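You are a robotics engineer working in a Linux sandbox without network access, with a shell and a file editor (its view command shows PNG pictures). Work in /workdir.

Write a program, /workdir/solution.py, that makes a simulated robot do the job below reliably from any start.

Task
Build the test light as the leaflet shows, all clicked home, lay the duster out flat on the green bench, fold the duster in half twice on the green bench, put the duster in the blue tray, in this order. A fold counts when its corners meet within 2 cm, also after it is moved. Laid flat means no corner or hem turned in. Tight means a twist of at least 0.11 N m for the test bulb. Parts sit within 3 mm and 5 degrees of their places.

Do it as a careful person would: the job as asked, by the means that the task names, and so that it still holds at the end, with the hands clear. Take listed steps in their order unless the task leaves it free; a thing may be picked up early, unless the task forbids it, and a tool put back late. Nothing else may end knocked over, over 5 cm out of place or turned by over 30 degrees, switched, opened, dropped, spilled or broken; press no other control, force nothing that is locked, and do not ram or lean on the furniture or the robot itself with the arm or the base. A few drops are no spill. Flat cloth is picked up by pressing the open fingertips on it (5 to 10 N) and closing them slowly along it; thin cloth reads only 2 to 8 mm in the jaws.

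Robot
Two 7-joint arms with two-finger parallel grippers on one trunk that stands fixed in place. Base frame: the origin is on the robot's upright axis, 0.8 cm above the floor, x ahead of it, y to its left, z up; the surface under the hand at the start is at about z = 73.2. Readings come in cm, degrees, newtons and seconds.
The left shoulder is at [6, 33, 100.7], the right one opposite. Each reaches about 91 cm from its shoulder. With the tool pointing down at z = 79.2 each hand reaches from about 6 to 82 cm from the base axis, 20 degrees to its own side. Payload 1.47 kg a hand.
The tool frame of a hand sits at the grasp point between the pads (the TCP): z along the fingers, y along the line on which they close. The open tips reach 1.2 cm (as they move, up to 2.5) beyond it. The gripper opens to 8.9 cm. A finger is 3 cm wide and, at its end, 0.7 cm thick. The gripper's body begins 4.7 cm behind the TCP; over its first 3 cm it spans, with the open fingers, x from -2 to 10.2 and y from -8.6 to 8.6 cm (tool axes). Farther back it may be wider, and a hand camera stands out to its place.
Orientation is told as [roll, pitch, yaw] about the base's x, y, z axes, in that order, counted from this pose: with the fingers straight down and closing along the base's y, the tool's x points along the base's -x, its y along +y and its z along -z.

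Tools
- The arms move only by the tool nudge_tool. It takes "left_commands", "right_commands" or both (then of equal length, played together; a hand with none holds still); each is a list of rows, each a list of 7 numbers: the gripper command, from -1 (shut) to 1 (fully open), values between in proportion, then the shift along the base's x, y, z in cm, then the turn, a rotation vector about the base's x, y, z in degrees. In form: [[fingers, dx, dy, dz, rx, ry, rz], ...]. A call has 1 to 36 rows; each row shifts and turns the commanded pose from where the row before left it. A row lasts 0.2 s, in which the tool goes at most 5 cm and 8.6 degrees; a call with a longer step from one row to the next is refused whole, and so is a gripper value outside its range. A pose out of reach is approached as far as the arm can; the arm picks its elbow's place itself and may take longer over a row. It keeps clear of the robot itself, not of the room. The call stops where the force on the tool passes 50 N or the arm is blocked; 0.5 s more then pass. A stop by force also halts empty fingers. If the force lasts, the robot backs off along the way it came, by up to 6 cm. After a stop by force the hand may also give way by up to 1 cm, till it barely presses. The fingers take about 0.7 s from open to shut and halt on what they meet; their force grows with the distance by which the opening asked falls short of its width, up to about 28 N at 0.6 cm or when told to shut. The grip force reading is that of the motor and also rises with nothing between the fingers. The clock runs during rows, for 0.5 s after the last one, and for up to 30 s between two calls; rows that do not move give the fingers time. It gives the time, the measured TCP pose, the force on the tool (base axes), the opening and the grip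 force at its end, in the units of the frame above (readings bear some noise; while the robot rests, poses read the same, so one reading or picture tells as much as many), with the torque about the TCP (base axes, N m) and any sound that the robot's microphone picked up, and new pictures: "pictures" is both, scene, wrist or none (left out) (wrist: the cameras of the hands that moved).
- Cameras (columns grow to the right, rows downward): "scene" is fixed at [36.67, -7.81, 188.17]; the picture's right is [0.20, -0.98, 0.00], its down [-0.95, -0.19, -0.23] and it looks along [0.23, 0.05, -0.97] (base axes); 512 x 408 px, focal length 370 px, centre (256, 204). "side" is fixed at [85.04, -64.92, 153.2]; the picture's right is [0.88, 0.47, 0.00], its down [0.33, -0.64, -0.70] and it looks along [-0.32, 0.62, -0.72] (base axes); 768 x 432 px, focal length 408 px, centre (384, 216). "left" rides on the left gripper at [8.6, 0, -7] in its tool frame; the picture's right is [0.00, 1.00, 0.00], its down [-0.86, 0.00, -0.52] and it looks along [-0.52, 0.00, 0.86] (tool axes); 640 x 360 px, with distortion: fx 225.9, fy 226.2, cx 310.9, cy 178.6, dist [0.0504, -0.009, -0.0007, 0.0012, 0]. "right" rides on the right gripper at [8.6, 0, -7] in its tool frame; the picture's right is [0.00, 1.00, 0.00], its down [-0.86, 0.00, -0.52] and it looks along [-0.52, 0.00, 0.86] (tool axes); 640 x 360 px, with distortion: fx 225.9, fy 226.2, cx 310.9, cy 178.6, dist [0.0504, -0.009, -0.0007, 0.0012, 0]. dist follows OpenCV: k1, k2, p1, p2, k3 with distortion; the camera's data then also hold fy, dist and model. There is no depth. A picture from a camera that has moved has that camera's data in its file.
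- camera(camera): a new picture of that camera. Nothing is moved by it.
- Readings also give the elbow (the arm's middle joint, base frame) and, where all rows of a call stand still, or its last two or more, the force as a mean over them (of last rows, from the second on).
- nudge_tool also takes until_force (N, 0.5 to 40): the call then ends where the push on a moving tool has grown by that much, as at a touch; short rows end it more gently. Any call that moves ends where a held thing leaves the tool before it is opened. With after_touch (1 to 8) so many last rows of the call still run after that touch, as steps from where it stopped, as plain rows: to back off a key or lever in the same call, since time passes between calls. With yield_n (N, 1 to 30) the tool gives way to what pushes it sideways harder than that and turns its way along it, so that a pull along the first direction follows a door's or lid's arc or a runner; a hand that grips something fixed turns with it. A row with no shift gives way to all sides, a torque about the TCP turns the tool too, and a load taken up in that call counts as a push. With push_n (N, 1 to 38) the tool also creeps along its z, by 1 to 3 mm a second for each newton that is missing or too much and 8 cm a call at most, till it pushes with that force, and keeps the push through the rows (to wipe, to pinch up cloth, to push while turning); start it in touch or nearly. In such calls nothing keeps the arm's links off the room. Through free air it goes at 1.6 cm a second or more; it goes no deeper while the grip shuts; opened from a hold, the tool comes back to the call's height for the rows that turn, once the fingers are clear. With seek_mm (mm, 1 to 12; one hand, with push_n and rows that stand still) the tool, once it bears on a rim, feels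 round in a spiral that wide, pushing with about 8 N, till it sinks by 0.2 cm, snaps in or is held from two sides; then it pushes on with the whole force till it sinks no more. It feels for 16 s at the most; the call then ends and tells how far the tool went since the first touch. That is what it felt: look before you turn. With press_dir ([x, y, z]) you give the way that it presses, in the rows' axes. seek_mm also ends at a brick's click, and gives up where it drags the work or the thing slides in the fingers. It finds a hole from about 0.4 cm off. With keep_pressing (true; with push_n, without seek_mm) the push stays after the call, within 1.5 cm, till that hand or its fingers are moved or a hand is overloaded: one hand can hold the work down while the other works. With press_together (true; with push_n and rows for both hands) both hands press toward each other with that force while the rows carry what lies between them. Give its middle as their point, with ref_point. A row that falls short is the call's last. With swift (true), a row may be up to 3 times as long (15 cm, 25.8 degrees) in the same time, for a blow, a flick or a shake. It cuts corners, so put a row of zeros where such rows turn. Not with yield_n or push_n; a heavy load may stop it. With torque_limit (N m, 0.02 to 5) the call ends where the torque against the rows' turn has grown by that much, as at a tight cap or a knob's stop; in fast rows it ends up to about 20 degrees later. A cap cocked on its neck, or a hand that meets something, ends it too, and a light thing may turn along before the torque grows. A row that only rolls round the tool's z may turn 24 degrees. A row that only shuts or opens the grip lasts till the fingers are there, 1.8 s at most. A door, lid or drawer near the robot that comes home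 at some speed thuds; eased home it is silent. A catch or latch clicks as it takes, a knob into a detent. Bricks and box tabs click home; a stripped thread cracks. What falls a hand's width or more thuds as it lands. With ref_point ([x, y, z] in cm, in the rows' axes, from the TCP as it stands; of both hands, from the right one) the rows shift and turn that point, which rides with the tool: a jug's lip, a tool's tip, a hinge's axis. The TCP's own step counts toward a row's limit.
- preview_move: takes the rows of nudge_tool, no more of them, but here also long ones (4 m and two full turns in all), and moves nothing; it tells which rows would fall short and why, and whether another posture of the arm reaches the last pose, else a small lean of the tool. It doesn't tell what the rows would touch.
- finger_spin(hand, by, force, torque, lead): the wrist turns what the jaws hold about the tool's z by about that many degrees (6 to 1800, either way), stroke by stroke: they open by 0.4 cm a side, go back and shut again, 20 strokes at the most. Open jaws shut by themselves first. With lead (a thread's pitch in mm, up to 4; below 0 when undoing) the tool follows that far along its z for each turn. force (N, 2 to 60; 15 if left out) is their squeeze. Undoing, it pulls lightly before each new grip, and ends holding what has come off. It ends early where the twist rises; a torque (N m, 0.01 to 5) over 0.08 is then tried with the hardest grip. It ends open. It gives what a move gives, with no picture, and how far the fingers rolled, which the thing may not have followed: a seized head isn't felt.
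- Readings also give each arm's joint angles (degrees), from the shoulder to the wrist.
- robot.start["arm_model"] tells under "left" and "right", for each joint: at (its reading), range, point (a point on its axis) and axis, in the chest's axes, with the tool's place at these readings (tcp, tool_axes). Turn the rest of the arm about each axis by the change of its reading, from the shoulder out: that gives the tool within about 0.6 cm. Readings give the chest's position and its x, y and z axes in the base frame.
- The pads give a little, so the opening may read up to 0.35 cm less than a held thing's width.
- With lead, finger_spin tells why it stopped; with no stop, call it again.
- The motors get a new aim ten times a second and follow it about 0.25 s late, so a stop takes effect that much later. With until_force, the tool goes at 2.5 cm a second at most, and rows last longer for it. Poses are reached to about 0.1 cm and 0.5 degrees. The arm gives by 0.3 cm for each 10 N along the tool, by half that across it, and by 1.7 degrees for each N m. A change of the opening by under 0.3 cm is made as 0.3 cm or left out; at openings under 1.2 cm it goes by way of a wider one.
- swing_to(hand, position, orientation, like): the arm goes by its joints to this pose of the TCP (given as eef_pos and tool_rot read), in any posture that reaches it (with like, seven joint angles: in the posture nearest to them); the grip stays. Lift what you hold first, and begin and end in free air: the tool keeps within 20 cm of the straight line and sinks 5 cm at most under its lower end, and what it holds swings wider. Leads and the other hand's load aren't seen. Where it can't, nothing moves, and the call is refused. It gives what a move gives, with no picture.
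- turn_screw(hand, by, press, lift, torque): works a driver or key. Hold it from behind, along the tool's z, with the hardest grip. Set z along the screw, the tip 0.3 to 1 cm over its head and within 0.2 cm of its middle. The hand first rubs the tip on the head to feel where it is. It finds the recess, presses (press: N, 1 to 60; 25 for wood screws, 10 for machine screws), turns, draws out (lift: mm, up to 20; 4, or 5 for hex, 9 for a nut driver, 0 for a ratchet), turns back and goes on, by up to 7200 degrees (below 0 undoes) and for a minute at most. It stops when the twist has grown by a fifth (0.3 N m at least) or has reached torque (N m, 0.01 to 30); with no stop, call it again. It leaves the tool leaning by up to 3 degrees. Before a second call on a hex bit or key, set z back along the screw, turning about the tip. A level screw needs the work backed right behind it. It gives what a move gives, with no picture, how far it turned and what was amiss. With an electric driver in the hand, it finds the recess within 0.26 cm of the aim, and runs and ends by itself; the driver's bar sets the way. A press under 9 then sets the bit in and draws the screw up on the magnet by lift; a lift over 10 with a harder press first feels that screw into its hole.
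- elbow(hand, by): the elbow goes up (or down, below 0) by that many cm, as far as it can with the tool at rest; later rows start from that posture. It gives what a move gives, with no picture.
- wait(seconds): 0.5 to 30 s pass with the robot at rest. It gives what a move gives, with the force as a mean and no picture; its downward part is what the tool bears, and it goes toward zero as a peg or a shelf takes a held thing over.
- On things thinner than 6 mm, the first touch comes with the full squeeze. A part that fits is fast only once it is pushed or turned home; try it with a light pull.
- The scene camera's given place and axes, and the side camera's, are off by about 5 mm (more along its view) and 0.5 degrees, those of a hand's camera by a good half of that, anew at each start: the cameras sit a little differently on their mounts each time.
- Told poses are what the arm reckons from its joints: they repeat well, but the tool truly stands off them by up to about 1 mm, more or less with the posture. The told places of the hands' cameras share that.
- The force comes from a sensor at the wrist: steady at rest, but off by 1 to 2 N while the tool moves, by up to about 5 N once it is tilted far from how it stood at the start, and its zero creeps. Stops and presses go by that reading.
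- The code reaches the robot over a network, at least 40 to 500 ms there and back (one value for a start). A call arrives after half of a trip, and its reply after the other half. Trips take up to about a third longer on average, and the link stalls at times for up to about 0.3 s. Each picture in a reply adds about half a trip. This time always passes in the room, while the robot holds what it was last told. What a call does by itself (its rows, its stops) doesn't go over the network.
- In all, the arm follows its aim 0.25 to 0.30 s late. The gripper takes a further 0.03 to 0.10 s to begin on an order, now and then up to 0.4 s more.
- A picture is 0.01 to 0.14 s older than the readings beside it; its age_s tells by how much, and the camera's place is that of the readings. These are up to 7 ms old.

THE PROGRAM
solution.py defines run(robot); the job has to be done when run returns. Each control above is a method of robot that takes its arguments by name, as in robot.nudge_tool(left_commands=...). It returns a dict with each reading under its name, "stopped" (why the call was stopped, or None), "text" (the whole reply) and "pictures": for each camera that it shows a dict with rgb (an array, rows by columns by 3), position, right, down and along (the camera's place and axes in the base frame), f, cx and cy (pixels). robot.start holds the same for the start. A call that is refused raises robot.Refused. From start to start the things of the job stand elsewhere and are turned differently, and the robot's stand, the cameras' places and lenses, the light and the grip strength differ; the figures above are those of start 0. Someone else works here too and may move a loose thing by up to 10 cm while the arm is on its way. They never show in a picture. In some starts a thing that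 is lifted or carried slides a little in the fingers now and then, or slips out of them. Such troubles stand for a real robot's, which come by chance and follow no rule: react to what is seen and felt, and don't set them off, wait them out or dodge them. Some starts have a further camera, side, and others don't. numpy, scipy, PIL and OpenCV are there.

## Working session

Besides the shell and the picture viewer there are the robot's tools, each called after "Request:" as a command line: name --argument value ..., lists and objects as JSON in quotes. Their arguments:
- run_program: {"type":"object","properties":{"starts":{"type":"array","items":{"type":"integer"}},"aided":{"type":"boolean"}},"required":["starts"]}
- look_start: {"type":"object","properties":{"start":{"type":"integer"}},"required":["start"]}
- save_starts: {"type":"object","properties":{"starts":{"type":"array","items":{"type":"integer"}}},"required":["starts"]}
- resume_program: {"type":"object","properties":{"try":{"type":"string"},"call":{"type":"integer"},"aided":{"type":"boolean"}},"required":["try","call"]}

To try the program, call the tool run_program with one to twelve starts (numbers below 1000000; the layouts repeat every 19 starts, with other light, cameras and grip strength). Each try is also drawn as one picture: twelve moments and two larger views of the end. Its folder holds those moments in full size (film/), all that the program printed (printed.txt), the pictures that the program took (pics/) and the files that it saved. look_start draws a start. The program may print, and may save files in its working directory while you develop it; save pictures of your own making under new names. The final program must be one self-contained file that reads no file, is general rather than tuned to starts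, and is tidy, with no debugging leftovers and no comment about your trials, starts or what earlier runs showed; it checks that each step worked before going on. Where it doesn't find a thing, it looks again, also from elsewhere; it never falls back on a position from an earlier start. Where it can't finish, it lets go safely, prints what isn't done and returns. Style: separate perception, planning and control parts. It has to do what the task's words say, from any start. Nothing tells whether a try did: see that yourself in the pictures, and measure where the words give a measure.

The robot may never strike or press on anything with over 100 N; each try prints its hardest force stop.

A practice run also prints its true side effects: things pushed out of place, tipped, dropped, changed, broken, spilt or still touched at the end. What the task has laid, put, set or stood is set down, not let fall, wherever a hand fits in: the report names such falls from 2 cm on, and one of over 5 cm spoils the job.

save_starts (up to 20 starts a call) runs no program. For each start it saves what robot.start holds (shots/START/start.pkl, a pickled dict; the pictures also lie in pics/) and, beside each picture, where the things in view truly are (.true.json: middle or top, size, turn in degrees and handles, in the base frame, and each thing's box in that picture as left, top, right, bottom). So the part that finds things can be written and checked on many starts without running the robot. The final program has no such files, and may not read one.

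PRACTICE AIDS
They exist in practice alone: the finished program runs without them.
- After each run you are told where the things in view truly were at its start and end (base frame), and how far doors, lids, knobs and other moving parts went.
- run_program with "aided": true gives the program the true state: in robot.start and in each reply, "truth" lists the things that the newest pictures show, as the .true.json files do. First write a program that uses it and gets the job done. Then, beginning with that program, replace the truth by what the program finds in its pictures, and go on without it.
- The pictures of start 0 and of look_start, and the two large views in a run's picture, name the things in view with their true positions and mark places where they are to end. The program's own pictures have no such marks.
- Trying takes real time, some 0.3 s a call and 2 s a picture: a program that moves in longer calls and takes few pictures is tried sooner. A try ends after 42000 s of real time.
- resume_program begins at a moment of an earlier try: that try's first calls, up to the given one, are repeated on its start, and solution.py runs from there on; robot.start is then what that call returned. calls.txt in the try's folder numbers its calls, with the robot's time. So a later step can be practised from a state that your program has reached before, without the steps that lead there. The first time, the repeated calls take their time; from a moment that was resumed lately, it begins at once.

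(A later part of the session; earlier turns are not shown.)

Request:
run_program --starts '[1,7,9,10,11,12,14,17]' --aided true

```text
start 1: the program ran to its end; ended at 498 s after 247 calls; force stops 0; side effects: none; picture: runs/072_start1/film.png
truly, at the start (base frame, cm): skirt ring middle [32.5, 29.6, 75.0], turned 155.0 degrees; bulb holder middle [39.8, 10.4, 76.1], turned 42.0 degrees; test bulb middle [64.1, 24.6, 75.9], turned -124.0 degrees; switch module middle [37.6, 18.4, 75.2], turned -50.0 degrees; fuse bridge middle [62.9, 5.2, 74.8], turned -92.0 degrees; pilot neon middle [51.8, 34.4, 74.8], turned 148.0 degrees; probe terminal middle [70.4, 7.7, 74.8], turned -98.0 degrees; duster middle [41.4, 54.1, 75.7], its own corners [[33.3, 58.2, 74.1], [37.4, 51.0, 74.2], [43.9, 49.3, 77.6], [49.5, 61.7, 74.3]], 31% lying open; green bench top [61.6, 4.1, 74.1], turned -86.0 degrees; blue tray top [41.5, 76.4, 74.5], turned -86.0 degrees; solder reel middle [49.0, -8.8, 78.4], turned -86.0 degrees; folded beige shorts middle [45.9, -11.6, 76.5], turned -85.0 degrees; folded beige shorts middle [44.2, -13.2, 74.8], turned -87.0 degrees; red tape middle [43.1, -17.7, 78.2], turned -86.0 degrees; dish middle [67.9, -13.5, 75.2], turned -86.0 degrees; blue tray middle [41.5, 76.4, 75.5], turned -86.0 degrees
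truly, at the end (base frame, cm): skirt ring middle [32.5, 29.6, 75.0], turned 155.0 degrees; bulb holder middle [39.8, 10.4, 76.1], turned 42.0 degrees; test bulb middle [64.1, 24.6, 75.9], turned -124.0 degrees; switch module middle [37.6, 18.4, 75.2], turned -50.0 degrees; fuse bridge middle [62.9, 5.2, 74.8], turned -92.0 degrees; pilot neon middle [50.4, 31.9, 74.8], turned 69.0 degrees; probe terminal middle [70.4, 7.7, 74.8], turned -98.0 degrees; duster middle [38.8, 46.6, 74.5], its own corners [[42.8, 60.5, 74.1], [44.5, 34.9, 74.1], [45.7, 33.3, 74.1], [42.6, 60.4, 74.7]], 46% lying open; green bench top [61.6, 4.1, 74.1], turned -86.0 degrees; blue tray top [41.5, 76.4, 74.5], turned -86.0 degrees; red tape middle [43.1, -17.7, 78.2], turned -86.0 degrees; solder reel middle [49.0, -8.8, 78.4], turned -86.0 degrees; folded beige shorts middle [45.9, -11.6, 76.5], turned -85.0 degrees; folded beige shorts middle [44.2, -13.2, 74.8], turned -87.0 degrees; dish middle [67.9, -13.5, 75.2], turned -86.0 degrees; grey shorts middle [54.0, -53.0, 77.4], its own corners (two of the hem, then the upper outer ends) [[49.4, -52.2, 74.2], [51.2, -65.1, 74.2], [61.6, -64.3, 74.6], [63.1, -49.3, 74.3]], the middle of its top edge [56.5, -60.4, 74.2], 18% lying open

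start 7: the program ran to its end; ended at 268 s after 147 calls; force stops 0; side effects: none; picture: runs/072_start7/film.png
truly, at the start (base frame, cm): skirt ring middle [37.2, 1.5, 74.5], turned 119.0 degrees; bulb holder middle [36.5, -6.6, 75.6], turned 66.0 degrees; test bulb middle [56.5, -0.3, 75.5], turned -125.0 degrees; switch module middle [43.1, -7.6, 74.8], turned 42.0 degrees; fuse bridge middle [68.3, -15.0, 74.3], turned 59.0 degrees; pilot neon middle [60.3, -22.5, 74.3], turned -152.0 degrees; probe terminal middle [60.8, -13.8, 74.3], turned -110.0 degrees; duster middle [45.6, 19.7, 75.5], its own corners [[35.0, 22.8, 73.7], [42.5, 15.8, 73.7], [50.0, 7.5, 74.9], [48.8, 27.8, 73.8]], 32% lying open; green bench top [67.4, -26.0, 73.6], turned -79.0 degrees; blue tray top [39.1, 43.4, 74.0], turned -79.0 degrees; solder reel middle [56.4, -40.3, 77.9], turned -79.0 degrees; folded beige shorts middle [53.7, -43.4, 76.0], turned -78.0 degrees; folded beige shorts middle [52.1, -45.2, 74.4], turned -81.0 degrees; red tape middle [51.6, -49.8, 77.8], turned -79.0 degrees; dish middle [75.7, -42.7, 74.7], turned -79.0 degrees; blue tray middle [39.1, 43.4, 75.0], turned -79.0 degrees
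truly, at the end (base frame, cm): skirt ring middle [37.6, -0.7, 74.5], turned 146.0 degrees; bulb holder middle [36.5, -6.6, 75.6], turned 66.0 degrees; test bulb middle [57.0, -0.7, 75.5], turned -135.0 degrees; switch module middle [43.1, -7.6, 74.8], turned 42.0 degrees; fuse bridge middle [68.3, -15.0, 74.3], turned 59.0 degrees; pilot neon middle [60.3, -22.5, 74.3], turned -152.0 degrees; probe terminal middle [60.8, -13.8, 74.3], turned -110.0 degrees; duster middle [52.6, 17.3, 73.9], its own corners [[43.8, 29.7, 73.7], [51.4, 3.4, 74.1], [50.7, 1.9, 73.7], [41.5, 27.8, 73.7]], 51% lying open; green bench top [67.4, -26.0, 73.6], turned -79.0 degrees; blue tray top [39.1, 43.4, 74.0], turned -79.0 degrees; red tape middle [51.6, -49.8, 77.8], turned -79.0 degrees; folded beige shorts middle [53.7, -43.4, 76.0], turned -78.0 degrees; solder reel middle [56.4, -40.3, 77.9], turned -79.0 degrees; folded beige shorts middle [52.1, -45.2, 74.4], turned -81.0 degrees; leaflet middle [82.2, 5.5, 86.9], turned -76.0 degrees; dish middle [75.7, -42.7, 74.7], turned -79.0 degrees

start 9: the program ran to its end; ended at 305 s after 182 calls; force stops 0; side effects: none; picture: runs/072_start9/film.png
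truly, at the start (base frame, cm): skirt ring middle [46.0, -1.6, 74.7], turned -144.0 degrees; bulb holder middle [36.9, -9.4, 75.8], turned 153.0 degrees; test bulb middle [67.5, -9.0, 75.7], turned -64.0 degrees; switch module middle [44.0, 12.4, 74.9], turned -145.0 degrees; fuse bridge middle [73.1, -0.4, 74.5], turned 132.0 degrees; pilot neon middle [60.5, -20.3, 74.5], turned 128.0 degrees; probe terminal middle [68.5, -22.6, 74.5], turned 56.0 degrees; duster middle [60.7, 22.8, 75.7], its own corners [[53.8, 29.5, 74.6], [56.8, 21.3, 74.1], [60.6, 17.7, 77.3], [65.5, 29.3, 73.9]], 26% lying open; green bench top [63.3, -26.4, 73.8], turned -104.0 degrees; blue tray top [66.3, 48.5, 74.2], turned -104.0 degrees; solder reel middle [47.3, -34.9, 78.1], turned -104.0 degrees; folded beige shorts middle [43.5, -36.6, 76.2], turned -103.0 degrees; red tape middle [39.0, -41.6, 78.0], turned -104.0 degrees; folded beige shorts middle [41.4, -37.6, 74.6], turned -105.0 degrees
truly, at the end (base frame, cm): skirt ring middle [46.0, -1.6, 74.7], turned -144.0 degrees; bulb holder middle [36.9, -9.4, 75.8], turned 153.0 degrees; test bulb middle [67.5, -9.0, 75.7], turned -64.0 degrees; switch module middle [42.7, 9.9, 74.9], turned -95.0 degrees; fuse bridge middle [73.1, -0.4, 74.5], turned 132.0 degrees; pilot neon middle [60.5, -20.3, 74.5], turned 128.0 degrees; probe terminal middle [68.5, -22.6, 74.5], turned 56.0 degrees; duster middle [53.5, 23.4, 74.1], its own corners [[52.1, 39.0, 73.9], [44.8, 13.2, 74.0], [43.8, 11.1, 74.7], [49.7, 37.2, 73.9]], 51% lying open; green bench top [63.3, -26.4, 73.8], turned -104.0 degrees; blue tray top [66.3, 48.5, 74.2], turned -104.0 degrees; red tape middle [39.0, -41.6, 78.0], turned -104.0 degrees; solder reel middle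 [47.3, -34.9, 78.1], turned -104.0 degrees; folded beige shorts middle [43.5, -36.6, 76.2], turned -103.0 degrees; folded beige shorts middle [41.4, -37.6, 74.6], turned -105.0 degrees; dish middle [63.9, -45.1, 74.9], turned -104.0 degrees; blue tray middle [66.3, 48.5, 75.2], turned -104.0 degrees

start 10: the program ran to its end; ended at 266 s after 133 calls; force stops 0; side effects: none; picture: runs/072_start10/film.png
truly, at the start (base frame, cm): skirt ring middle [42.9, -14.4, 73.9], turned -165.0 degrees; bulb holder middle [73.3, -5.7, 75.0], turned 55.0 degrees; test bulb middle [46.6, 0.5, 75.0], turned 160.0 degrees; switch module middle [69.5, -13.2, 74.2], turned 115.0 degrees; fuse bridge middle [62.4, 3.1, 73.7], turned 36.0 degrees; pilot neon middle [49.5, -9.0, 73.7], turned 156.0 degrees; probe terminal middle [60.5, -23.7, 73.7], turned 92.0 degrees; duster middle [54.9, 20.9, 74.7], its own corners [[49.1, 29.4, 73.1], [50.1, 19.6, 73.2], [55.7, 14.1, 75.4], [60.2, 25.5, 73.1]], 30% lying open; green bench top [65.2, -29.4, 73.0], turned -98.0 degrees; blue tray top [61.2, 45.5, 73.4], turned -98.0 degrees; solder reel middle [50.1, -39.3, 77.4], turned -98.0 degrees; folded beige shorts middle [46.5, -41.3, 75.4], turned -97.0 degrees; folded beige shorts middle [44.5, -42.5, 73.8], turned -100.0 degrees; leaflet middle [89.4, -8.0, 86.3], turned -93.0 degrees; red tape middle [42.4, -46.7, 77.2], turned -98.0 degrees; dish middle [67.5, -47.9, 74.1], turned -98.0 degrees
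truly, at the end (base frame, cm): skirt ring middle [42.9, -14.4, 73.9], turned -165.0 degrees; bulb holder middle [73.3, -5.7, 75.0], turned 55.0 degrees; test bulb middle [46.6, 0.5, 75.0], turned 160.0 degrees; switch module middle [69.5, -13.2, 74.2], turned 115.0 degrees; fuse bridge middle [62.5, 2.1, 73.7], turned 19.0 degrees; pilot neon middle [49.5, -9.0, 73.7], turned 156.0 degrees; probe terminal middle [60.5, -23.7, 73.7], turned 92.0 degrees; duster middle [52.6, 19.4, 73.3], its own corners [[60.1, 33.1, 73.1], [58.3, 5.5, 73.1], [56.2, 4.8, 73.2], [59.6, 31.9, 73.5]], 50% lying open; green bench top [65.2, -29.4, 73.0], turned -98.0 degrees; blue tray top [61.2, 45.5, 73.4], turned -98.0 degrees; red tape middle [42.4, -46.7, 77.2], turned -98.0 degrees; folded beige shorts middle [46.5, -41.3, 75.4], turned -97.0 degrees; solder reel middle [50.1, -39.3, 77.4], turned -98.0 degrees; folded beige shorts middle [44.5, -42.5, 73.8], turned -100.0 degrees; dish middle [67.5, -47.9, 74.1], turned -98.0 degrees; grey shorts middle [45.4, -83.5, 76.4], its own corners (two of the hem, then the upper outer ends) [[41.1, -81.8, 73.2], [40.1, -94.8, 73.2], [50.4, -96.2, 73.6], [55.1, -81.9, 73.3]], the middle of its top edge [46.4, -91.3, 73.2], 18% lying open

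start 11: the program ran to its end; ended at 212 s after 130 calls; force stops 0; side effects: none; picture: runs/072_start11/film.png
truly, at the start (base frame, cm): skirt ring middle [35.9, -21.2, 75.3], turned 96.0 degrees; bulb holder middle [44.4, -2.1, 76.4], turned -153.0 degrees; test bulb middle [34.5, -3.5, 76.4], turned 70.0 degrees; switch module middle [68.8, -32.8, 75.6], turned 175.0 degrees; fuse bridge middle [61.7, -29.8, 75.1], turned 31.0 degrees; pilot neon middle [65.5, -24.1, 75.1], turned 109.0 degrees; probe terminal middle [40.8, -16.2, 75.1], turned 130.0 degrees; duster middle [57.9, 16.5, 75.9], its own corners [[50.1, 24.4, 75.3], [51.9, 14.6, 74.6], [54.8, 2.4, 76.8], [66.1, 21.0, 74.5]], 36% lying open; green bench top [59.5, -35.9, 74.4], turned -101.0 degrees; blue tray top [59.2, 39.1, 74.8], turned -101.0 degrees; solder reel middle [43.9, -45.1, 78.8], turned -101.0 degrees; folded beige shorts middle [40.2, -46.9, 76.8], turned -100.0 degrees; folded beige shorts middle [38.0, -48.0, 75.2], turned -103.0 degrees; red tape middle [35.8, -52.1, 78.6], turned -101.0 degrees
truly, at the end (base frame, cm): skirt ring middle [35.9, -21.2, 75.3], turned 96.0 degrees; bulb holder middle [44.4, -2.1, 76.4], turned -153.0 degrees; test bulb middle [34.5, -3.5, 76.4], turned 70.0 degrees; switch module middle [68.8, -32.8, 75.6], turned 175.0 degrees; fuse bridge middle [61.7, -29.8, 75.1], turned 31.0 degrees; pilot neon middle [65.5, -24.1, 75.1], turned 109.0 degrees; probe terminal middle [40.8, -16.2, 75.1], turned 130.0 degrees; duster middle [48.6, 16.0, 74.6], its own corners [[55.3, 29.6, 75.9], [55.3, 2.6, 74.5], [53.1, 1.2, 74.6], [55.1, 28.7, 75.1]], 51% lying open; green bench top [59.5, -35.9, 74.4], turned -101.0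 degrees; blue tray top [59.2, 39.1, 74.8], turned -101.0 degrees; red tape middle [35.8, -52.1, 78.6], turned -101.0 degrees; solder reel middle [43.9, -45.1, 78.8], turned -101.0 degrees; folded beige shorts middle [40.2, -46.9, 76.8], turned -100.0 degrees; folded beige shorts middle [38.0, -48.0, 75.2], turned -103.0 degrees; blue tray middle [59.2, 39.1, 75.8], turned -101.0 degrees; dish middle [60.8, -54.6, 75.5], turned -101.0 degrees

start 12: the program ran to its end; ended at 296 s after 157 calls; force stops 1, the hardest at 50 N; side effects: none; picture: runs/072_start12/film.png
truly, at the start (base frame, cm): skirt ring middle [38.7, -24.3, 74.6], turned -28.0 degrees; bulb holder middle [60.7, -13.9, 75.7], turned -117.0 degrees; test bulb middle [69.2, -13.1, 75.6], turned 78.0 degrees; switch module middle [48.0, -17.3, 74.9], turned -175.0 degrees; fuse bridge middle [55.5, 4.9, 74.4], turned 29.0 degrees; pilot neon middle [69.2, -2.9, 74.4], turned -84.0 degrees; probe terminal middle [38.8, -2.8, 74.4], turned 172.0 degrees; duster middle [53.1, 16.5, 75.4], its own corners [[43.3, 20.3, 73.8], [48.2, 11.2, 73.8], [52.7, 5.4, 73.8], [59.4, 22.8, 73.9]], 35% lying open; green bench top [69.0, -25.7, 73.7], turned -79.0 degrees; blue tray top [40.4, 43.6, 74.1], turned -79.0 degrees; solder reel middle [58.0, -40.0, 78.0], turned -79.0 degrees; folded beige shorts middle [55.2, -43.2, 76.1], turned -78.0 degrees; blue tray middle [40.4, 43.6, 75.1], turned -79.0 degrees; folded beige shorts middle [53.7, -45.0, 74.5], turned -81.0 degrees; red tape middle [53.2, -49.6, 77.9], turned -79.0 degrees
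truly, at the end (base frame, cm): skirt ring middle [38.7, -24.3, 74.6], turned -28.0 degrees; bulb holder middle [60.7, -13.9, 75.7], turned -117.0 degrees; test bulb middle [69.2, -13.1, 75.6], turned 78.0 degrees; switch module middle [48.0, -17.3, 74.9], turned -175.0 degrees; fuse bridge middle [58.3, 4.9, 74.4], turned 28.0 degrees; pilot neon middle [69.2, -2.9, 74.4], turned -84.0 degrees; probe terminal middle [38.8, -2.8, 74.4], turned 172.0 degrees; duster middle [46.0, 13.7, 74.0], its own corners [[38.4, 26.9, 73.8], [41.9, -0.3, 74.1], [42.3, -1.6, 73.8], [37.0, 25.4, 73.8]], 50% lying open; green bench top [69.0, -25.7, 73.7], turned -79.0 degrees; blue tray top [40.4, 43.6, 74.1], turned -79.0 degrees; red tape middle [53.2, -49.6, 77.9], turned -79.0 degrees; folded beige shorts middle [55.2, -43.2, 76.1], turned -78.0 degrees; solder reel middle [58.0, -40.0, 78.0], turned -79.0 degrees; folded beige shorts middle [53.7, -45.0, 74.5], turned -81.0 degrees; blue tray middle [40.4, 43.6, 75.1], turned -79.0 degrees; dish middle [77.3, -42.4, 74.8], turned -79.0 degrees

start 14: the program ran to its end; ended at 277 s after 152 calls; force stops 0; side effects: none; picture: runs/072_start14/film.png
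truly, at the start (base frame, cm): skirt ring middle [37.0, -24.7, 75.6], turned 80.0 degrees; bulb holder middle [64.5, -8.6, 76.7], turned -143.0 degrees; test bulb middle [70.1, -20.8, 76.6], turned 147.0 degrees; switch module middle [44.7, -21.5, 75.9], turned -136.0 degrees; fuse bridge middle [71.9, -13.7, 75.4], turned -174.0 degrees; pilot neon middle [58.8, -35.2, 75.4], turned -47.0 degrees; probe terminal middle [67.3, -30.9, 75.4], turned -88.0 degrees; duster middle [55.6, 7.5, 76.3], its own corners [[47.0, 13.5, 74.8], [50.4, 4.1, 74.8], [54.2, -4.2, 76.1], [63.9, 14.2, 74.8]], 32% lying open; green bench top [65.5, -41.6, 74.7], turned -94.0 degrees; blue tray top [55.8, 32.8, 75.1], turned -94.0 degrees; solder reel middle [51.2, -52.6, 79.1], turned -94.0 degrees; folded beige shorts middle [47.7, -55.0, 77.2], turned -93.0 degrees; folded beige shorts middle [45.8, -56.3, 75.5], turned -95.0 degrees; red tape middle [44.1, -60.6, 78.9], turned -94.0 degrees; dish middle [69.2, -59.9, 75.8], turned -94.0 degrees; blue tray middle [55.8, 32.8, 76.1], turned -94.0 degrees
truly, at the end (base frame, cm): skirt ring middle [37.0, -24.7, 75.6], turned 80.0 degrees; bulb holder middle [64.5, -8.6, 76.7], turned -143.0 degrees; test bulb middle [70.1, -20.8, 76.6], turned 147.0 degrees; switch module middle [44.7, -21.5, 75.9], turned -136.0 degrees; fuse bridge middle [71.9, -13.7, 75.4], turned -174.0 degrees; pilot neon middle [58.8, -35.2, 75.4], turned -47.0 degrees; probe terminal middle [67.3, -30.9, 75.4], turned -88.0 degrees; duster middle [47.6, 2.7, 75.1], its own corners [[43.1, 17.6, 74.8], [39.7, -9.6, 75.2], [40.0, -10.9, 74.8], [43.7, 16.2, 74.8]], 46% lying open; green bench top [65.5, -41.6, 74.7], turned -94.0 degrees; blue tray top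 [55.8, 32.8, 75.1], turned -94.0 degrees; red tape middle [44.1, -60.6, 78.9], turned -94.0 degrees; folded beige shorts middle [47.7, -55.0, 77.2], turned -93.0 degrees; solder reel middle [51.2, -52.6, 79.1], turned -94.0 degrees; folded beige shorts middle [45.8, -56.3, 75.5], turned -95.0 degrees; dish middle [69.2, -59.9, 75.8], turned -94.0 degrees; grey shorts middle [49.9, -97.1, 78.1], its own corners (two of the hem, then the upper outer ends) [[45.4, -95.7, 74.9], [45.4, -108.7, 74.9], [55.8, -109.3, 75.3], [59.4, -94.7, 75.0]], the middle of its top edge [51.4, -104.8, 74.9], 18% lying open
The duster: there is no room to drag it; looking again.

start 17: the program ran to its end; ended at 270 s after 145 calls; force stops 0; side effects: none; picture: runs/072_start17/film.png
truly, at the start (base frame, cm): skirt ring middle [47.5, -20.7, 75.0], turned -105.0 degrees; bulb holder middle [44.0, -10.1, 76.1], turned 86.0 degrees; test bulb middle [66.4, -5.6, 78.0], turned -78.0 degrees; switch module middle [49.1, -14.3, 75.2], turned -2.0 degrees; fuse bridge middle [70.8, 1.2, 74.8], turned 74.0 degrees; pilot neon middle [49.3, -0.8, 74.8], turned -160.0 degrees; probe terminal middle [47.4, -4.8, 74.8], turned -27.0 degrees; duster middle [58.9, 19.4, 75.6], its own corners [[50.6, 23.6, 74.1], [56.0, 15.1, 74.2], [63.3, 19.4, 76.8], [64.8, 29.7, 74.2]], 29% lying open; green bench top [72.4, -30.2, 74.1], turned -90.0 degrees; blue tray top [57.7, 43.3, 74.5], turned -90.0 degrees; solder reel middle [58.9, -42.2, 78.4], turned -90.0 degrees; folded beige shorts middle [55.6, -44.7, 76.5], turned -89.0 degrees; folded beige shorts middle [53.8, -46.2, 74.8], turned -92.0 degrees; red tape middle [52.4, -50.7, 78.2], turned -90.0 degrees; blue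 tray middle [57.7, 43.3, 75.5], turned -90.0 degrees
truly, at the end (base frame, cm): skirt ring middle [47.5, -20.7, 75.0], turned -105.0 degrees; bulb holder middle [44.0, -10.1, 76.1], turned 86.0 degrees; test bulb middle [66.4, -5.6, 78.0], turned -78.0 degrees; switch module middle [49.1, -14.3, 75.2], turned -2.0 degrees; fuse bridge middle [71.2, 0.8, 74.8], turned 65.0 degrees; pilot neon middle [53.9, -12.9, 74.8], turned 111.0 degrees; probe terminal middle [47.3, -5.0, 74.7], turned -117.0 degrees; duster middle [50.4, 16.4, 74.3], its own corners [[54.4, 31.8, 74.1], [58.7, 4.7, 74.1], [56.8, 1.9, 74.2], [56.3, 29.3, 74.1]], 51% lying open; green bench top [72.4, -30.2, 74.1], turned -90.0 degrees; blue tray top [57.7, 43.3, 74.5], turned -90.0 degrees; red tape middle [52.4, -50.7, 78.2], turned -90.0 degrees; folded beige shorts middle [55.6, -44.7, 76.5], turned -89.0 degrees; folded beige shorts middle [53.8, -46.2, 74.8], turned -92.0 degrees; solder reel middle [58.9, -42.2, 78.4], turned -90.0 degrees; leaflet middle [92.3, -7.5, 87.3], turned -95.0 degrees
```

```bash
cd /workdir; for k in 1 7 9 10 11 12 14 17; do echo "== $k $(grep ' f0 ' runs/072_start$k/log.txt | awk '{printf "%s ",$6}') pz: $(grep ' pz ' runs/072_start$k/log.txt | awk '{printf "%s/%s ",$3,$5}')"; grep -E 'pinch|PINCH|high|hang|half|down|STOP|EXC' runs/072_start$k/log.txt | cut -c6-130 | sed 's/  */ /g'; done; python - <<'E'
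import cv2,numpy as np
K=(1,7,9,10,11,12,14)
cv2.imwrite('/workdir/m.png',np.vstack([np.hstack([cv2.imread(f'/workdir/runs/072_start{k}/shot_{t}.png') for k in K]) for t in 'ab']))
E
```

```text
== 1 0.31 0.50 0.51 0.66 0.71 0.78 0.83 0.84 0.84 0.85 0.87 0.87 0.88 0.92 0.97 0.98 0.98  pz: -0.2/0 -0.4/23 -0.1/0 -0.1/0 -0.0/0 -0.7/23 -0.1/0 -0.3/0 -0.3/0 -0.9/23 -0.1/0 -0.0/0 -0.1/0 -0.8/23 -0.5/24 -0.7/23 
 pinch #232 [('l', 0.25), ('r', 0.22)]
PINCHED #232
pinch z0.4 along [ 11.3 12.2 -10.6 -10.3] across [-13.9 13.9 15.4 -12.2] z [-0. 0.3 -0. 0.2]
high z14.7 along [ 0.3 -1.1 -1.7 -0.7] across [-12. 13.5 15.8 -11.5] z [0.5 2.1 5. 3.6]
hang z12.8 along [ 1. -0.6 -1.8 -1.3] across [-12. 13.7 15.9 -11.4] z [-0. 0.5 3.3 1.6]
half z7.4 along [-3.7 -5.8 -6.6 -6.6] across [-12.2 12.8 15.2 -12. ] z [-0. -0. 0.1 0.4]
down z1.3 along [-10.6 -9.4 -9.9 -10.4] across [-12.3 13.3 15.3 -12.1] z [-0. -0. 0.2 0.6]
== 7 0.32 0.48 0.68 0.75 0.82 0.97  pz: 0.2/0 -0.1/0 0.2/0 0.4/24 0.2/0 
 pinch #123 [('l', 0.67), ('r', 0.23)]
 pinch #127 [('l', 0.72)]
 pinch #131 [('l', 0.29)]
PINCHED #131
pinch z0.1 along [ -9.1 -10.4 11.4 12.2] across [ 14.8 -12.5 -14.6 13.1] z [0.1 0.5 0.1 0.3]
high z14.3 along [ 0.9 -1.6 0.6 1.4] across [ 14.3 -12. -13.5 13.6] z [4.8 3.4 1.5 2.2]
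hang z12.2 along [ 1.9 -1.2 0.2 1.7] across [ 14. -11.9 -13.7 13.5] z [2.7 1.4 0.1 0.1]
half z6.9 along [-5.3 -6.7 -7.4 -6.8] across [ 14.5 -12.6 -13.7 13.6] z [0.1 0.5 0.1 0.1]
down z1.0 along [ -9.2 -10.5 -11.6 -12.2] across [ 14.5 -13. -14.1 13.4] z [0.1 0.5 0.1 0.1]
== 9 0.26 0.55 0.72 0.84 0.89 0.95 0.92 0.92 0.96  pz: -0.0/12 0.2/0 -0.3/0 0.2/0 0.1/11 0.3/12 -0.4/24 0.1/0 
 pinch #167 [('l', 0.27), ('r', 0.2)]
PINCHED #167
pinch z0.1 along [ -9.4 -10.4 11.9 10.3] across [ 14.5 -12.5 -14.1 13.5] z [0.1 0.1 0.1 0.4]
high z14.2 along [-0.5 0.8 0.9 1.1] across [ 14.9 -11.5 -15. 12.1] z [5.2 3.9 3.5 2.6]
hang z12.2 along [-0.6 0.5 0.5 1.3] across [ 14.9 -11.5 -15.1 11.8] z [3. 2. 1.6 0.5]
half z7.1 along [-4.9 -6.7 -6.5 -6.8] across [ 15. -11.7 -14.6 12.5] z [0.1 0.1 0.1 0.1]
down z1.2 along [ -9.2 -10.6 -11.1 -11.2] across [ 14.8 -12.1 -14.4 12.4] z [0.1 0.2 0.8 0.1]
== 10 0.30 0.49 0.92 0.93 0.97  pz: -0.1/0 -0.2/0 0.0/12 -0.1/0 
 pinch #114 [('l', 0.66), ('r', 0.27)]
 pinch #118 [('l', 0.23)]
PINCHED #118
pinch z0.1 along [ 10.7 11.4 -9.6 -11.1] across [-14.2 13.4 14.4 -13. ] z [0.1 0.2 0.3 0.3]
high z14.3 along [-1.1 -0.2 -2.7 -1.1] across [-14.2 12.7 14.1 -13.2] z [3.3 2.4 5. 3.7]
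hang z12.2 along [-0.9 -0.2 -2.6 -1. ] across [-14.2 12.7 14.2 -13.1] z [1.2 0.3 2.9 1.6]
half z7.0 along [-6. -6.8 -5.8 -7.2] across [-14. 13.1 14.2 -13.1] z [0.1 0.1 0.2 0.2]
down z1.0 along [-11.1 -11.8 -9.5 -10.8] across [-14.4 13.4 14.4 -13.1] z [0.1 0.1 0.2 0.5]
== 11 0.36 0.48 0.80 0.85 0.96  pz: 0.0/0 0.1/0 0.2/0 0.0/0 
 pinch #115 [('l', 0.22), ('r', 0.22)]
PINCHED #115
pinch z0.1 along [ 10.8 12. -10.3 -10.3] across [-14.9 12.5 14.3 -13. ] z [0. 0.2 0. 1.1]
high z14.4 along [ 0.6 0.1 -0.6 -1. ] across [-14.7 12.3 13.9 -13.2] z [3.6 1.6 3.7 3.8]
hang z12.2 along [ 0.4 0.1 -0.3 -1.1] across [-14.2 12.3 14. -13.3] z [3.2 0. 1.5 1.5]
half z6.9 along [-5.7 -6.7 -6.9 -7. ] across [-14. 12.8 14. -13.4] z [1. 0. 0.1 0.3]
down z0.9 along [-10.7 -12.5 -10.3 -10.5] across [-14.2 12.6 14.3 -13.5] z [1.4 0. 0.1 0.6]
== 12 0.35 0.50 0.62 0.62 0.66 0.96 0.98  pz: -0.1/0 -0.2/0 0.1/0 0.2/24 -0.2/0 -0.0/0 
 # 91 nudge_tool STOPPED stopped in row 7 (left hand): the force on the tool passed its limit at 50 N (the readings are fro
 pinch #142 [('l', 0.24), ('r', 0.31)]
PINCHED #142
pinch z0.1 along [-10.5 -10.8 10.6 11.9] across [ 14.1 -13.6 -14.3 13.3] z [0.1 0.3 0.2 0.2]
high z14.5 along [-0.1 -0.9 3.8 0.9] across [ 13.9 -13.5 -14. 13. ] z [4.2 3.6 3.9 2.2]
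hang z12.3 along [-0.2 -1.1 3.8 1.9] across [ 13.9 -13.5 -14.1 13.1] z [1.9 1.5 1.8 0.2]
half z7.0 along [-7.1 -7. -5.6 -6.5] across [ 13.7 -13.7 -14.8 11.8] z [0.1 0.2 0.1 0.1]
down z1.0 along [-10.8 -11. -10.8 -12.5] across [ 14. -13.7 -14.9 12.6] z [0.1 0.4 0.1 0.1]
== 14 0.32 0.53 0.78 0.78 0.86 0.88 0.97  pz: -0.0/0 0.2/0 0.3/0 0.2/0 -0.1/0 
 pinch #137 [('l', 0.29), ('r', 0.29)]
PINCHED #137
pinch z0.1 along [-10.8 -10.5 12. 11.2] across [ 13.9 -13.5 -14. 13.6] z [-0. 0.3 -0. 0.2]
high z14.3 along [ 0.4 -0.2 0.8 2.2] across [ 14.1 -12.8 -14.6 11.6] z [4.1 3.4 3.5 3.1]
hang z12.2 along [ 0.2 -0.2 0.9 1.4] across [ 14.2 -12.8 -14.6 11.7] z [2. 1.4 1.4 0.8]
half z7.1 along [-6.4 -6.7 -5.5 -4. ] across [ 14.2 -13.1 -14.5 12.6] z [-0. 0.2 -0. -0. ]
down z1.0 along [-10.6 -10.4 -9.9 -9.8] across [ 14.2 -13.3 -14.5 12.8] z [-0. 0.5 -0. -0. ]
== 17 0.29 0.46 0.67 0.93 0.95  pz: 0.3/0 0.5/0 0.3/0 0.1/0 
 pinch #119 [('l', 0.24), ('r', 1.0)]
 pinch #123 [('r', 1.04)]
 pinch #127 [('r', 0.2)]
PINCHED #127
pinch z0.1 along [ 10.9 12.1 -10.2 -10.9] across [-14.5 12.8 14.3 -13.2] z [0. 0.1 0. 0.1]
high z14.3 along [ 0.8 1.2 -2. -0.4] across [-14.7 12.4 14.5 -11.8] z [4.2 1.9 4.2 2.2]
hang z12.2 along [ 1.2 0.7 -2.2 -0. ] across [-14.6 12.6 14.6 -11.7] z [2.1 0. 2.3 0.2]
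half z7.0 along [-5. -7.7 -5.4 -7.9] across [-14.7 12.3 15.1 -12.2] z [0. 0. 0. 0.]
down z1.0 along [-10.3 -12.4 -10.2 -12. ] across [-15. 12.4 15. -12.4] z [0. 0. 0.1 0. ]
```

View /workdir/m.png

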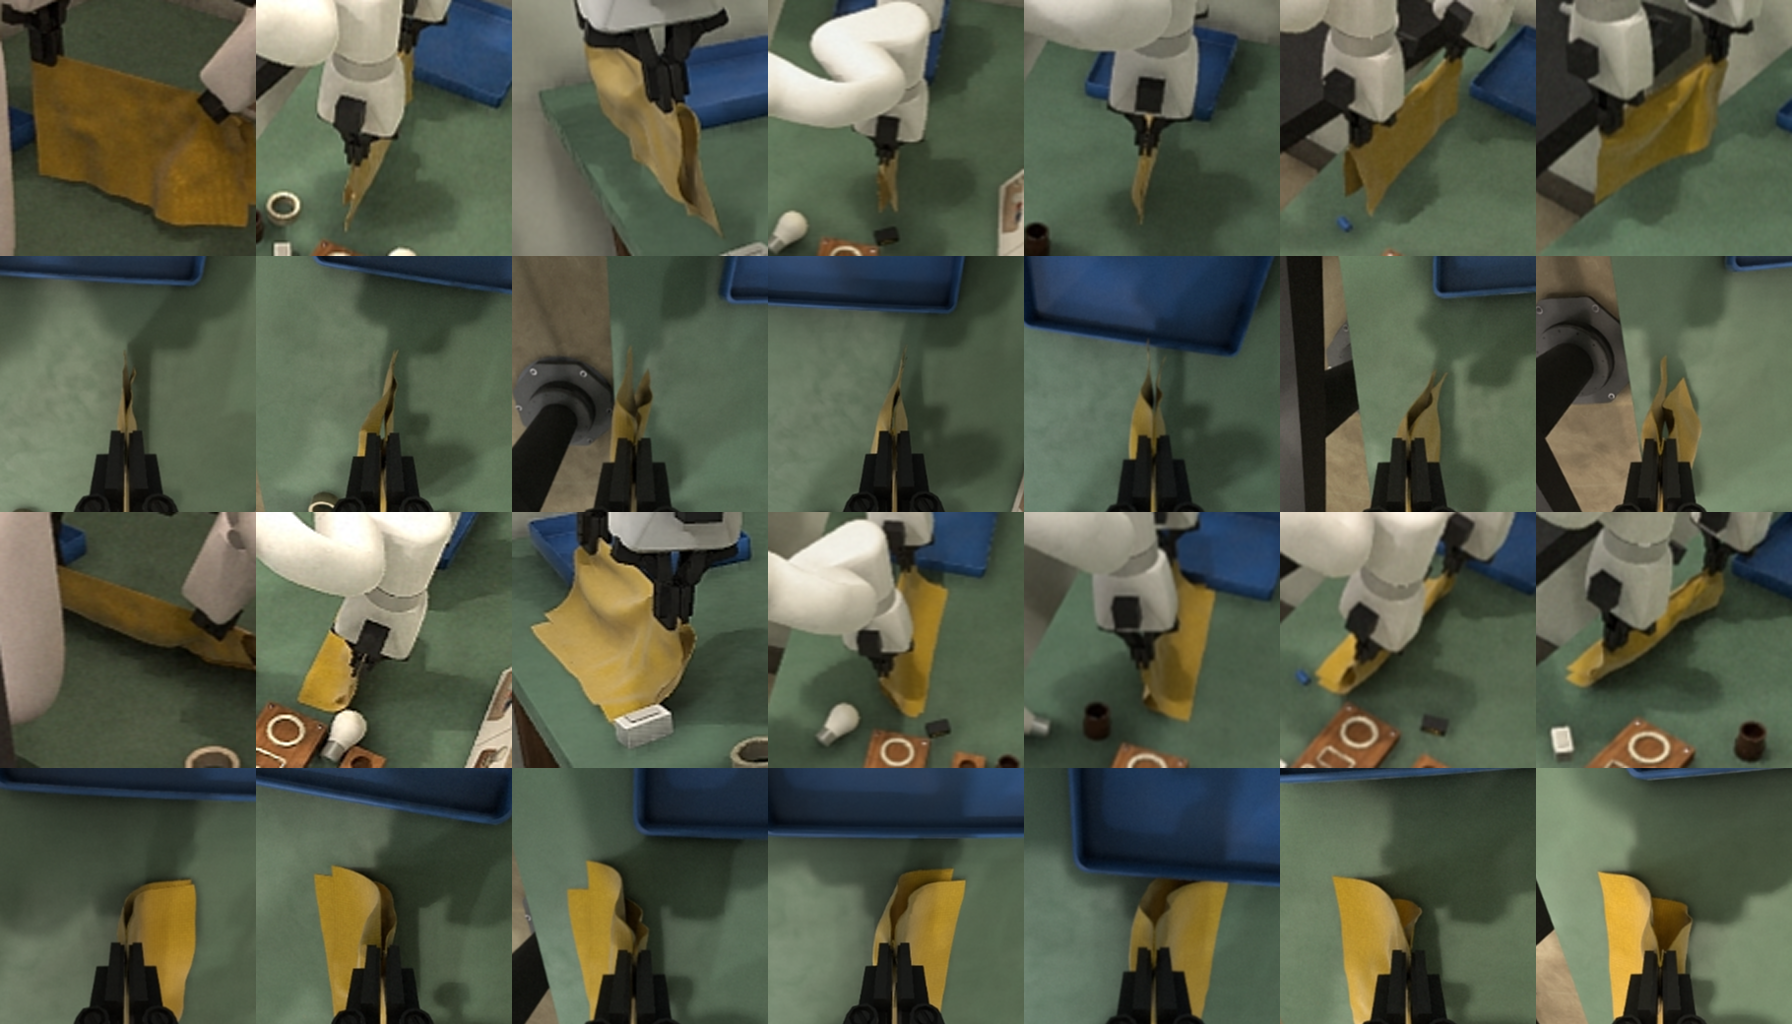

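```bash
cd /workdir; cat > /tmp/c.py <<'E'
import sys,re; sys.path.insert(0,'dev')
from pv import *
ims=[]
for r,k in [('072',k) for k in (1,7,9,10,11,12,14,17)]+[('071',k) for k in (1,5,7,9,11,12,14,15)]:
    L=[l for l in open(f'runs/{r}_start{k}/log.txt') if ' look ' in l]; l=L[[i for i,l in enumerate(L) if ' f1 ' in l][0]-1]
    n,v=re.search(r'#(\d+) .* v(\d+)',l).groups()
    V=loadv(glob.glob(f'runs/{r}_start{k}/v/%03d*'%(int(v)-1))[0]); C=apply(inverse(V.d['frame']),V.d['truth']['duster']['own_corners'])
    print(r,k,n,V.d['truth']['duster']['lies_open'],length(C-np.roll(C,-1,0)).round(1),length(C[:2]-C[2:]).round(1))
    if r=='072': c=C.mean(0)[:2]; im=V.sample(V.rgb,at_height(grid(c-17,c+17,.085),.15))[::-1,::-1,0].astype(float)[:400,:400]; ims.append(np.clip(128+(im-cv2.GaussianBlur(im,(0,0),25))*5,0,255))
cv2.imwrite('m.png',np.vstack([np.hstack(ims[:4]),np.hstack(ims[4:])])); print(V.d['truth']['duster'])
E
python /tmp/c.py
```

```text
072 1 223 0.98 [27.5 27.5 27.4 26.7] [39.2 37.8]
072 7 114 0.97 [26.6 26.7 27.5 27.4] [38.7 37.8]
072 9 158 0.96 [26.6 26.5 27.2 27.3] [39.2 36.8]
072 10 105 0.97 [27.4 26.2 27.1 27.2] [38.3 38. ]
072 11 106 0.96 [27.4 26.8 26.4 27.6] [39.1 37.4]
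072 12 133 0.98 [27.3 27.4 27.1 26.8] [38.5 38.3]
072 14 128 0.97 [27.  27.4 27.3 26.6] [38.7 37.9]
072 17 110 0.95 [27.  26.6 27.  26.9] [38.8 37.2]
071 1 823 0.98 [27.5 27.6 27.2 26.9] [38.9 38.3]
071 5 530 0.97 [27.5 27.2 27.1 27.1] [39. 38.]
071 7 551 0.97 [27.2 26.9 27.7 27.4] [39.1 38.1]
071 9 685 0.98 [27.7 27.4 27.  27.1] [38.9 38.3]
071 11 575 0.98 [27.1 26.9 27.6 27.4] [39.1 38. ]
071 12 602 0.98 [26.9 26.9 27.4 27.5] [38.8 38.1]
071 14 593 0.96 [27.  27.1 27.2 26.7] [38.8 37.6]
071 15 583 0.95 [27.4 26.7 27.1 26.8] [38.8 37.6]
{'name': 'duster', 'centre': [55.9, 21.7, 74.8], 'corners': [[68.6, 7.1, 74.8], [69.5, 34.2, 74.9], [42.8, 36.1, 74.7], [41.9, 8.7, 75.0]], 'top_z': 75.9, 'own_corners': [[42.8, 36.1, 74.7], [41.9, 8.7, 75.0], [68.6, 7.1, 74.8], [69.5, 34.2, 74.9]], 'lies_open': 0.95}[ WARN:0@0.976] global loadsave.cpp:1063 imwrite_ Unsupported depth image for selected encoder is fallbacked to CV_8U.
```

View /workdir/m.png

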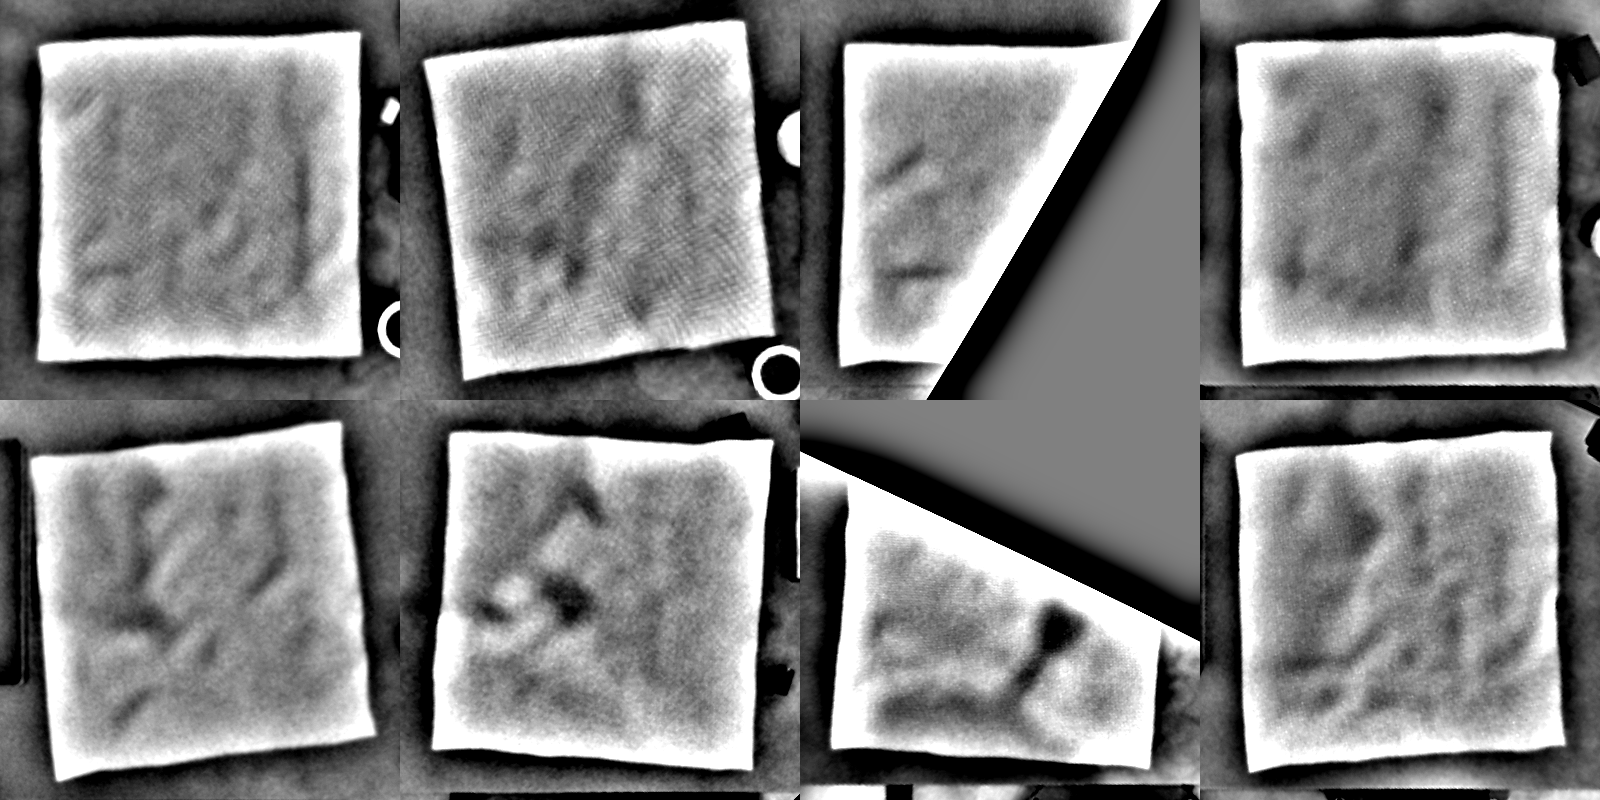

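```bash
cd /workdir; python dev/tops.py 8 072_start1 072_start1:8 072_start12 072_start9; sed -i 's/for k in (3,1)/for k in (1,12)/' /tmp/c.py; cat > /tmp/c.py <<'E'
import sys,re; sys.path.insert(0,'dev')
from fake import *
for k in (12,):
  v0=None
  for l in [l for l in open(f'runs/072_start{k}/log.txt') if ' look ' in l][:6]:
    n,v=re.search(r'#(\d+) .* v(\d+)',l).groups(); p=f'runs/072_start{k}/c{n}.state'; c=from_state(k,p); f=pickle.load(open(p,'rb'))['folder']
    V=[loadv(glob.glob(f'runs/072_start{k}/v/%03d*'%i)[0]) for i in range(v0 or int(v)-1,int(v))]; S=c.scene; v0=int(v)
    d=Outline.find(V,'yellow',.15,(S.low[0]-4,-10),(30,S.high[1])); way=Folder.TUGS[f['tugs']%4]; goal=np.maximum(f['place']+way*(16.5,13.5),S.low+1.7)
    P=plan_tug(S.space(),c.left,d,way,goal); a,ln=azimuth_and_lean(P[1]); t=[apply(p,[0,0,2.5])[:2].round() for p in P[1:3]]
    print(k,n,way,'goal',goal.round(),t[0],t[1],int(a),ln.round())
E
python /tmp/c.py; grep STOP runs/072_start12/log.txt
```

```text
12 66 [1 1] goal [14. 40.] [12. 29.] [14. 40.] 81 [0. 0.]
12 76 [-1 -1] goal [-20.  13.] [ 0. 23.] [-20.  13.] -152 [0. 0.]
12 86 [ 1 -1] goal [14. 13.] [ 3. 16.] [14. 13.] -15 [0. 0.]
12 100 [-1  1] goal [-20.  40.] [-15.  32.] [-21.  41.] -57 [-19.  15.]
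12 113 [1 1] goal [14. 40.] [ 4. 34.] [14. 40.] 32 [0. 0.]
12 123 [-1 -1] goal [-20.  13.] [-13.  18.] [-20.  13.] -145 [0. 0.]
 135    # 91 nudge_tool STOPPED stopped in row 7 (left hand): the force on the tool passed its limit at 50 N (the readings are from after the stop); the commanded pose is now the measured one
```

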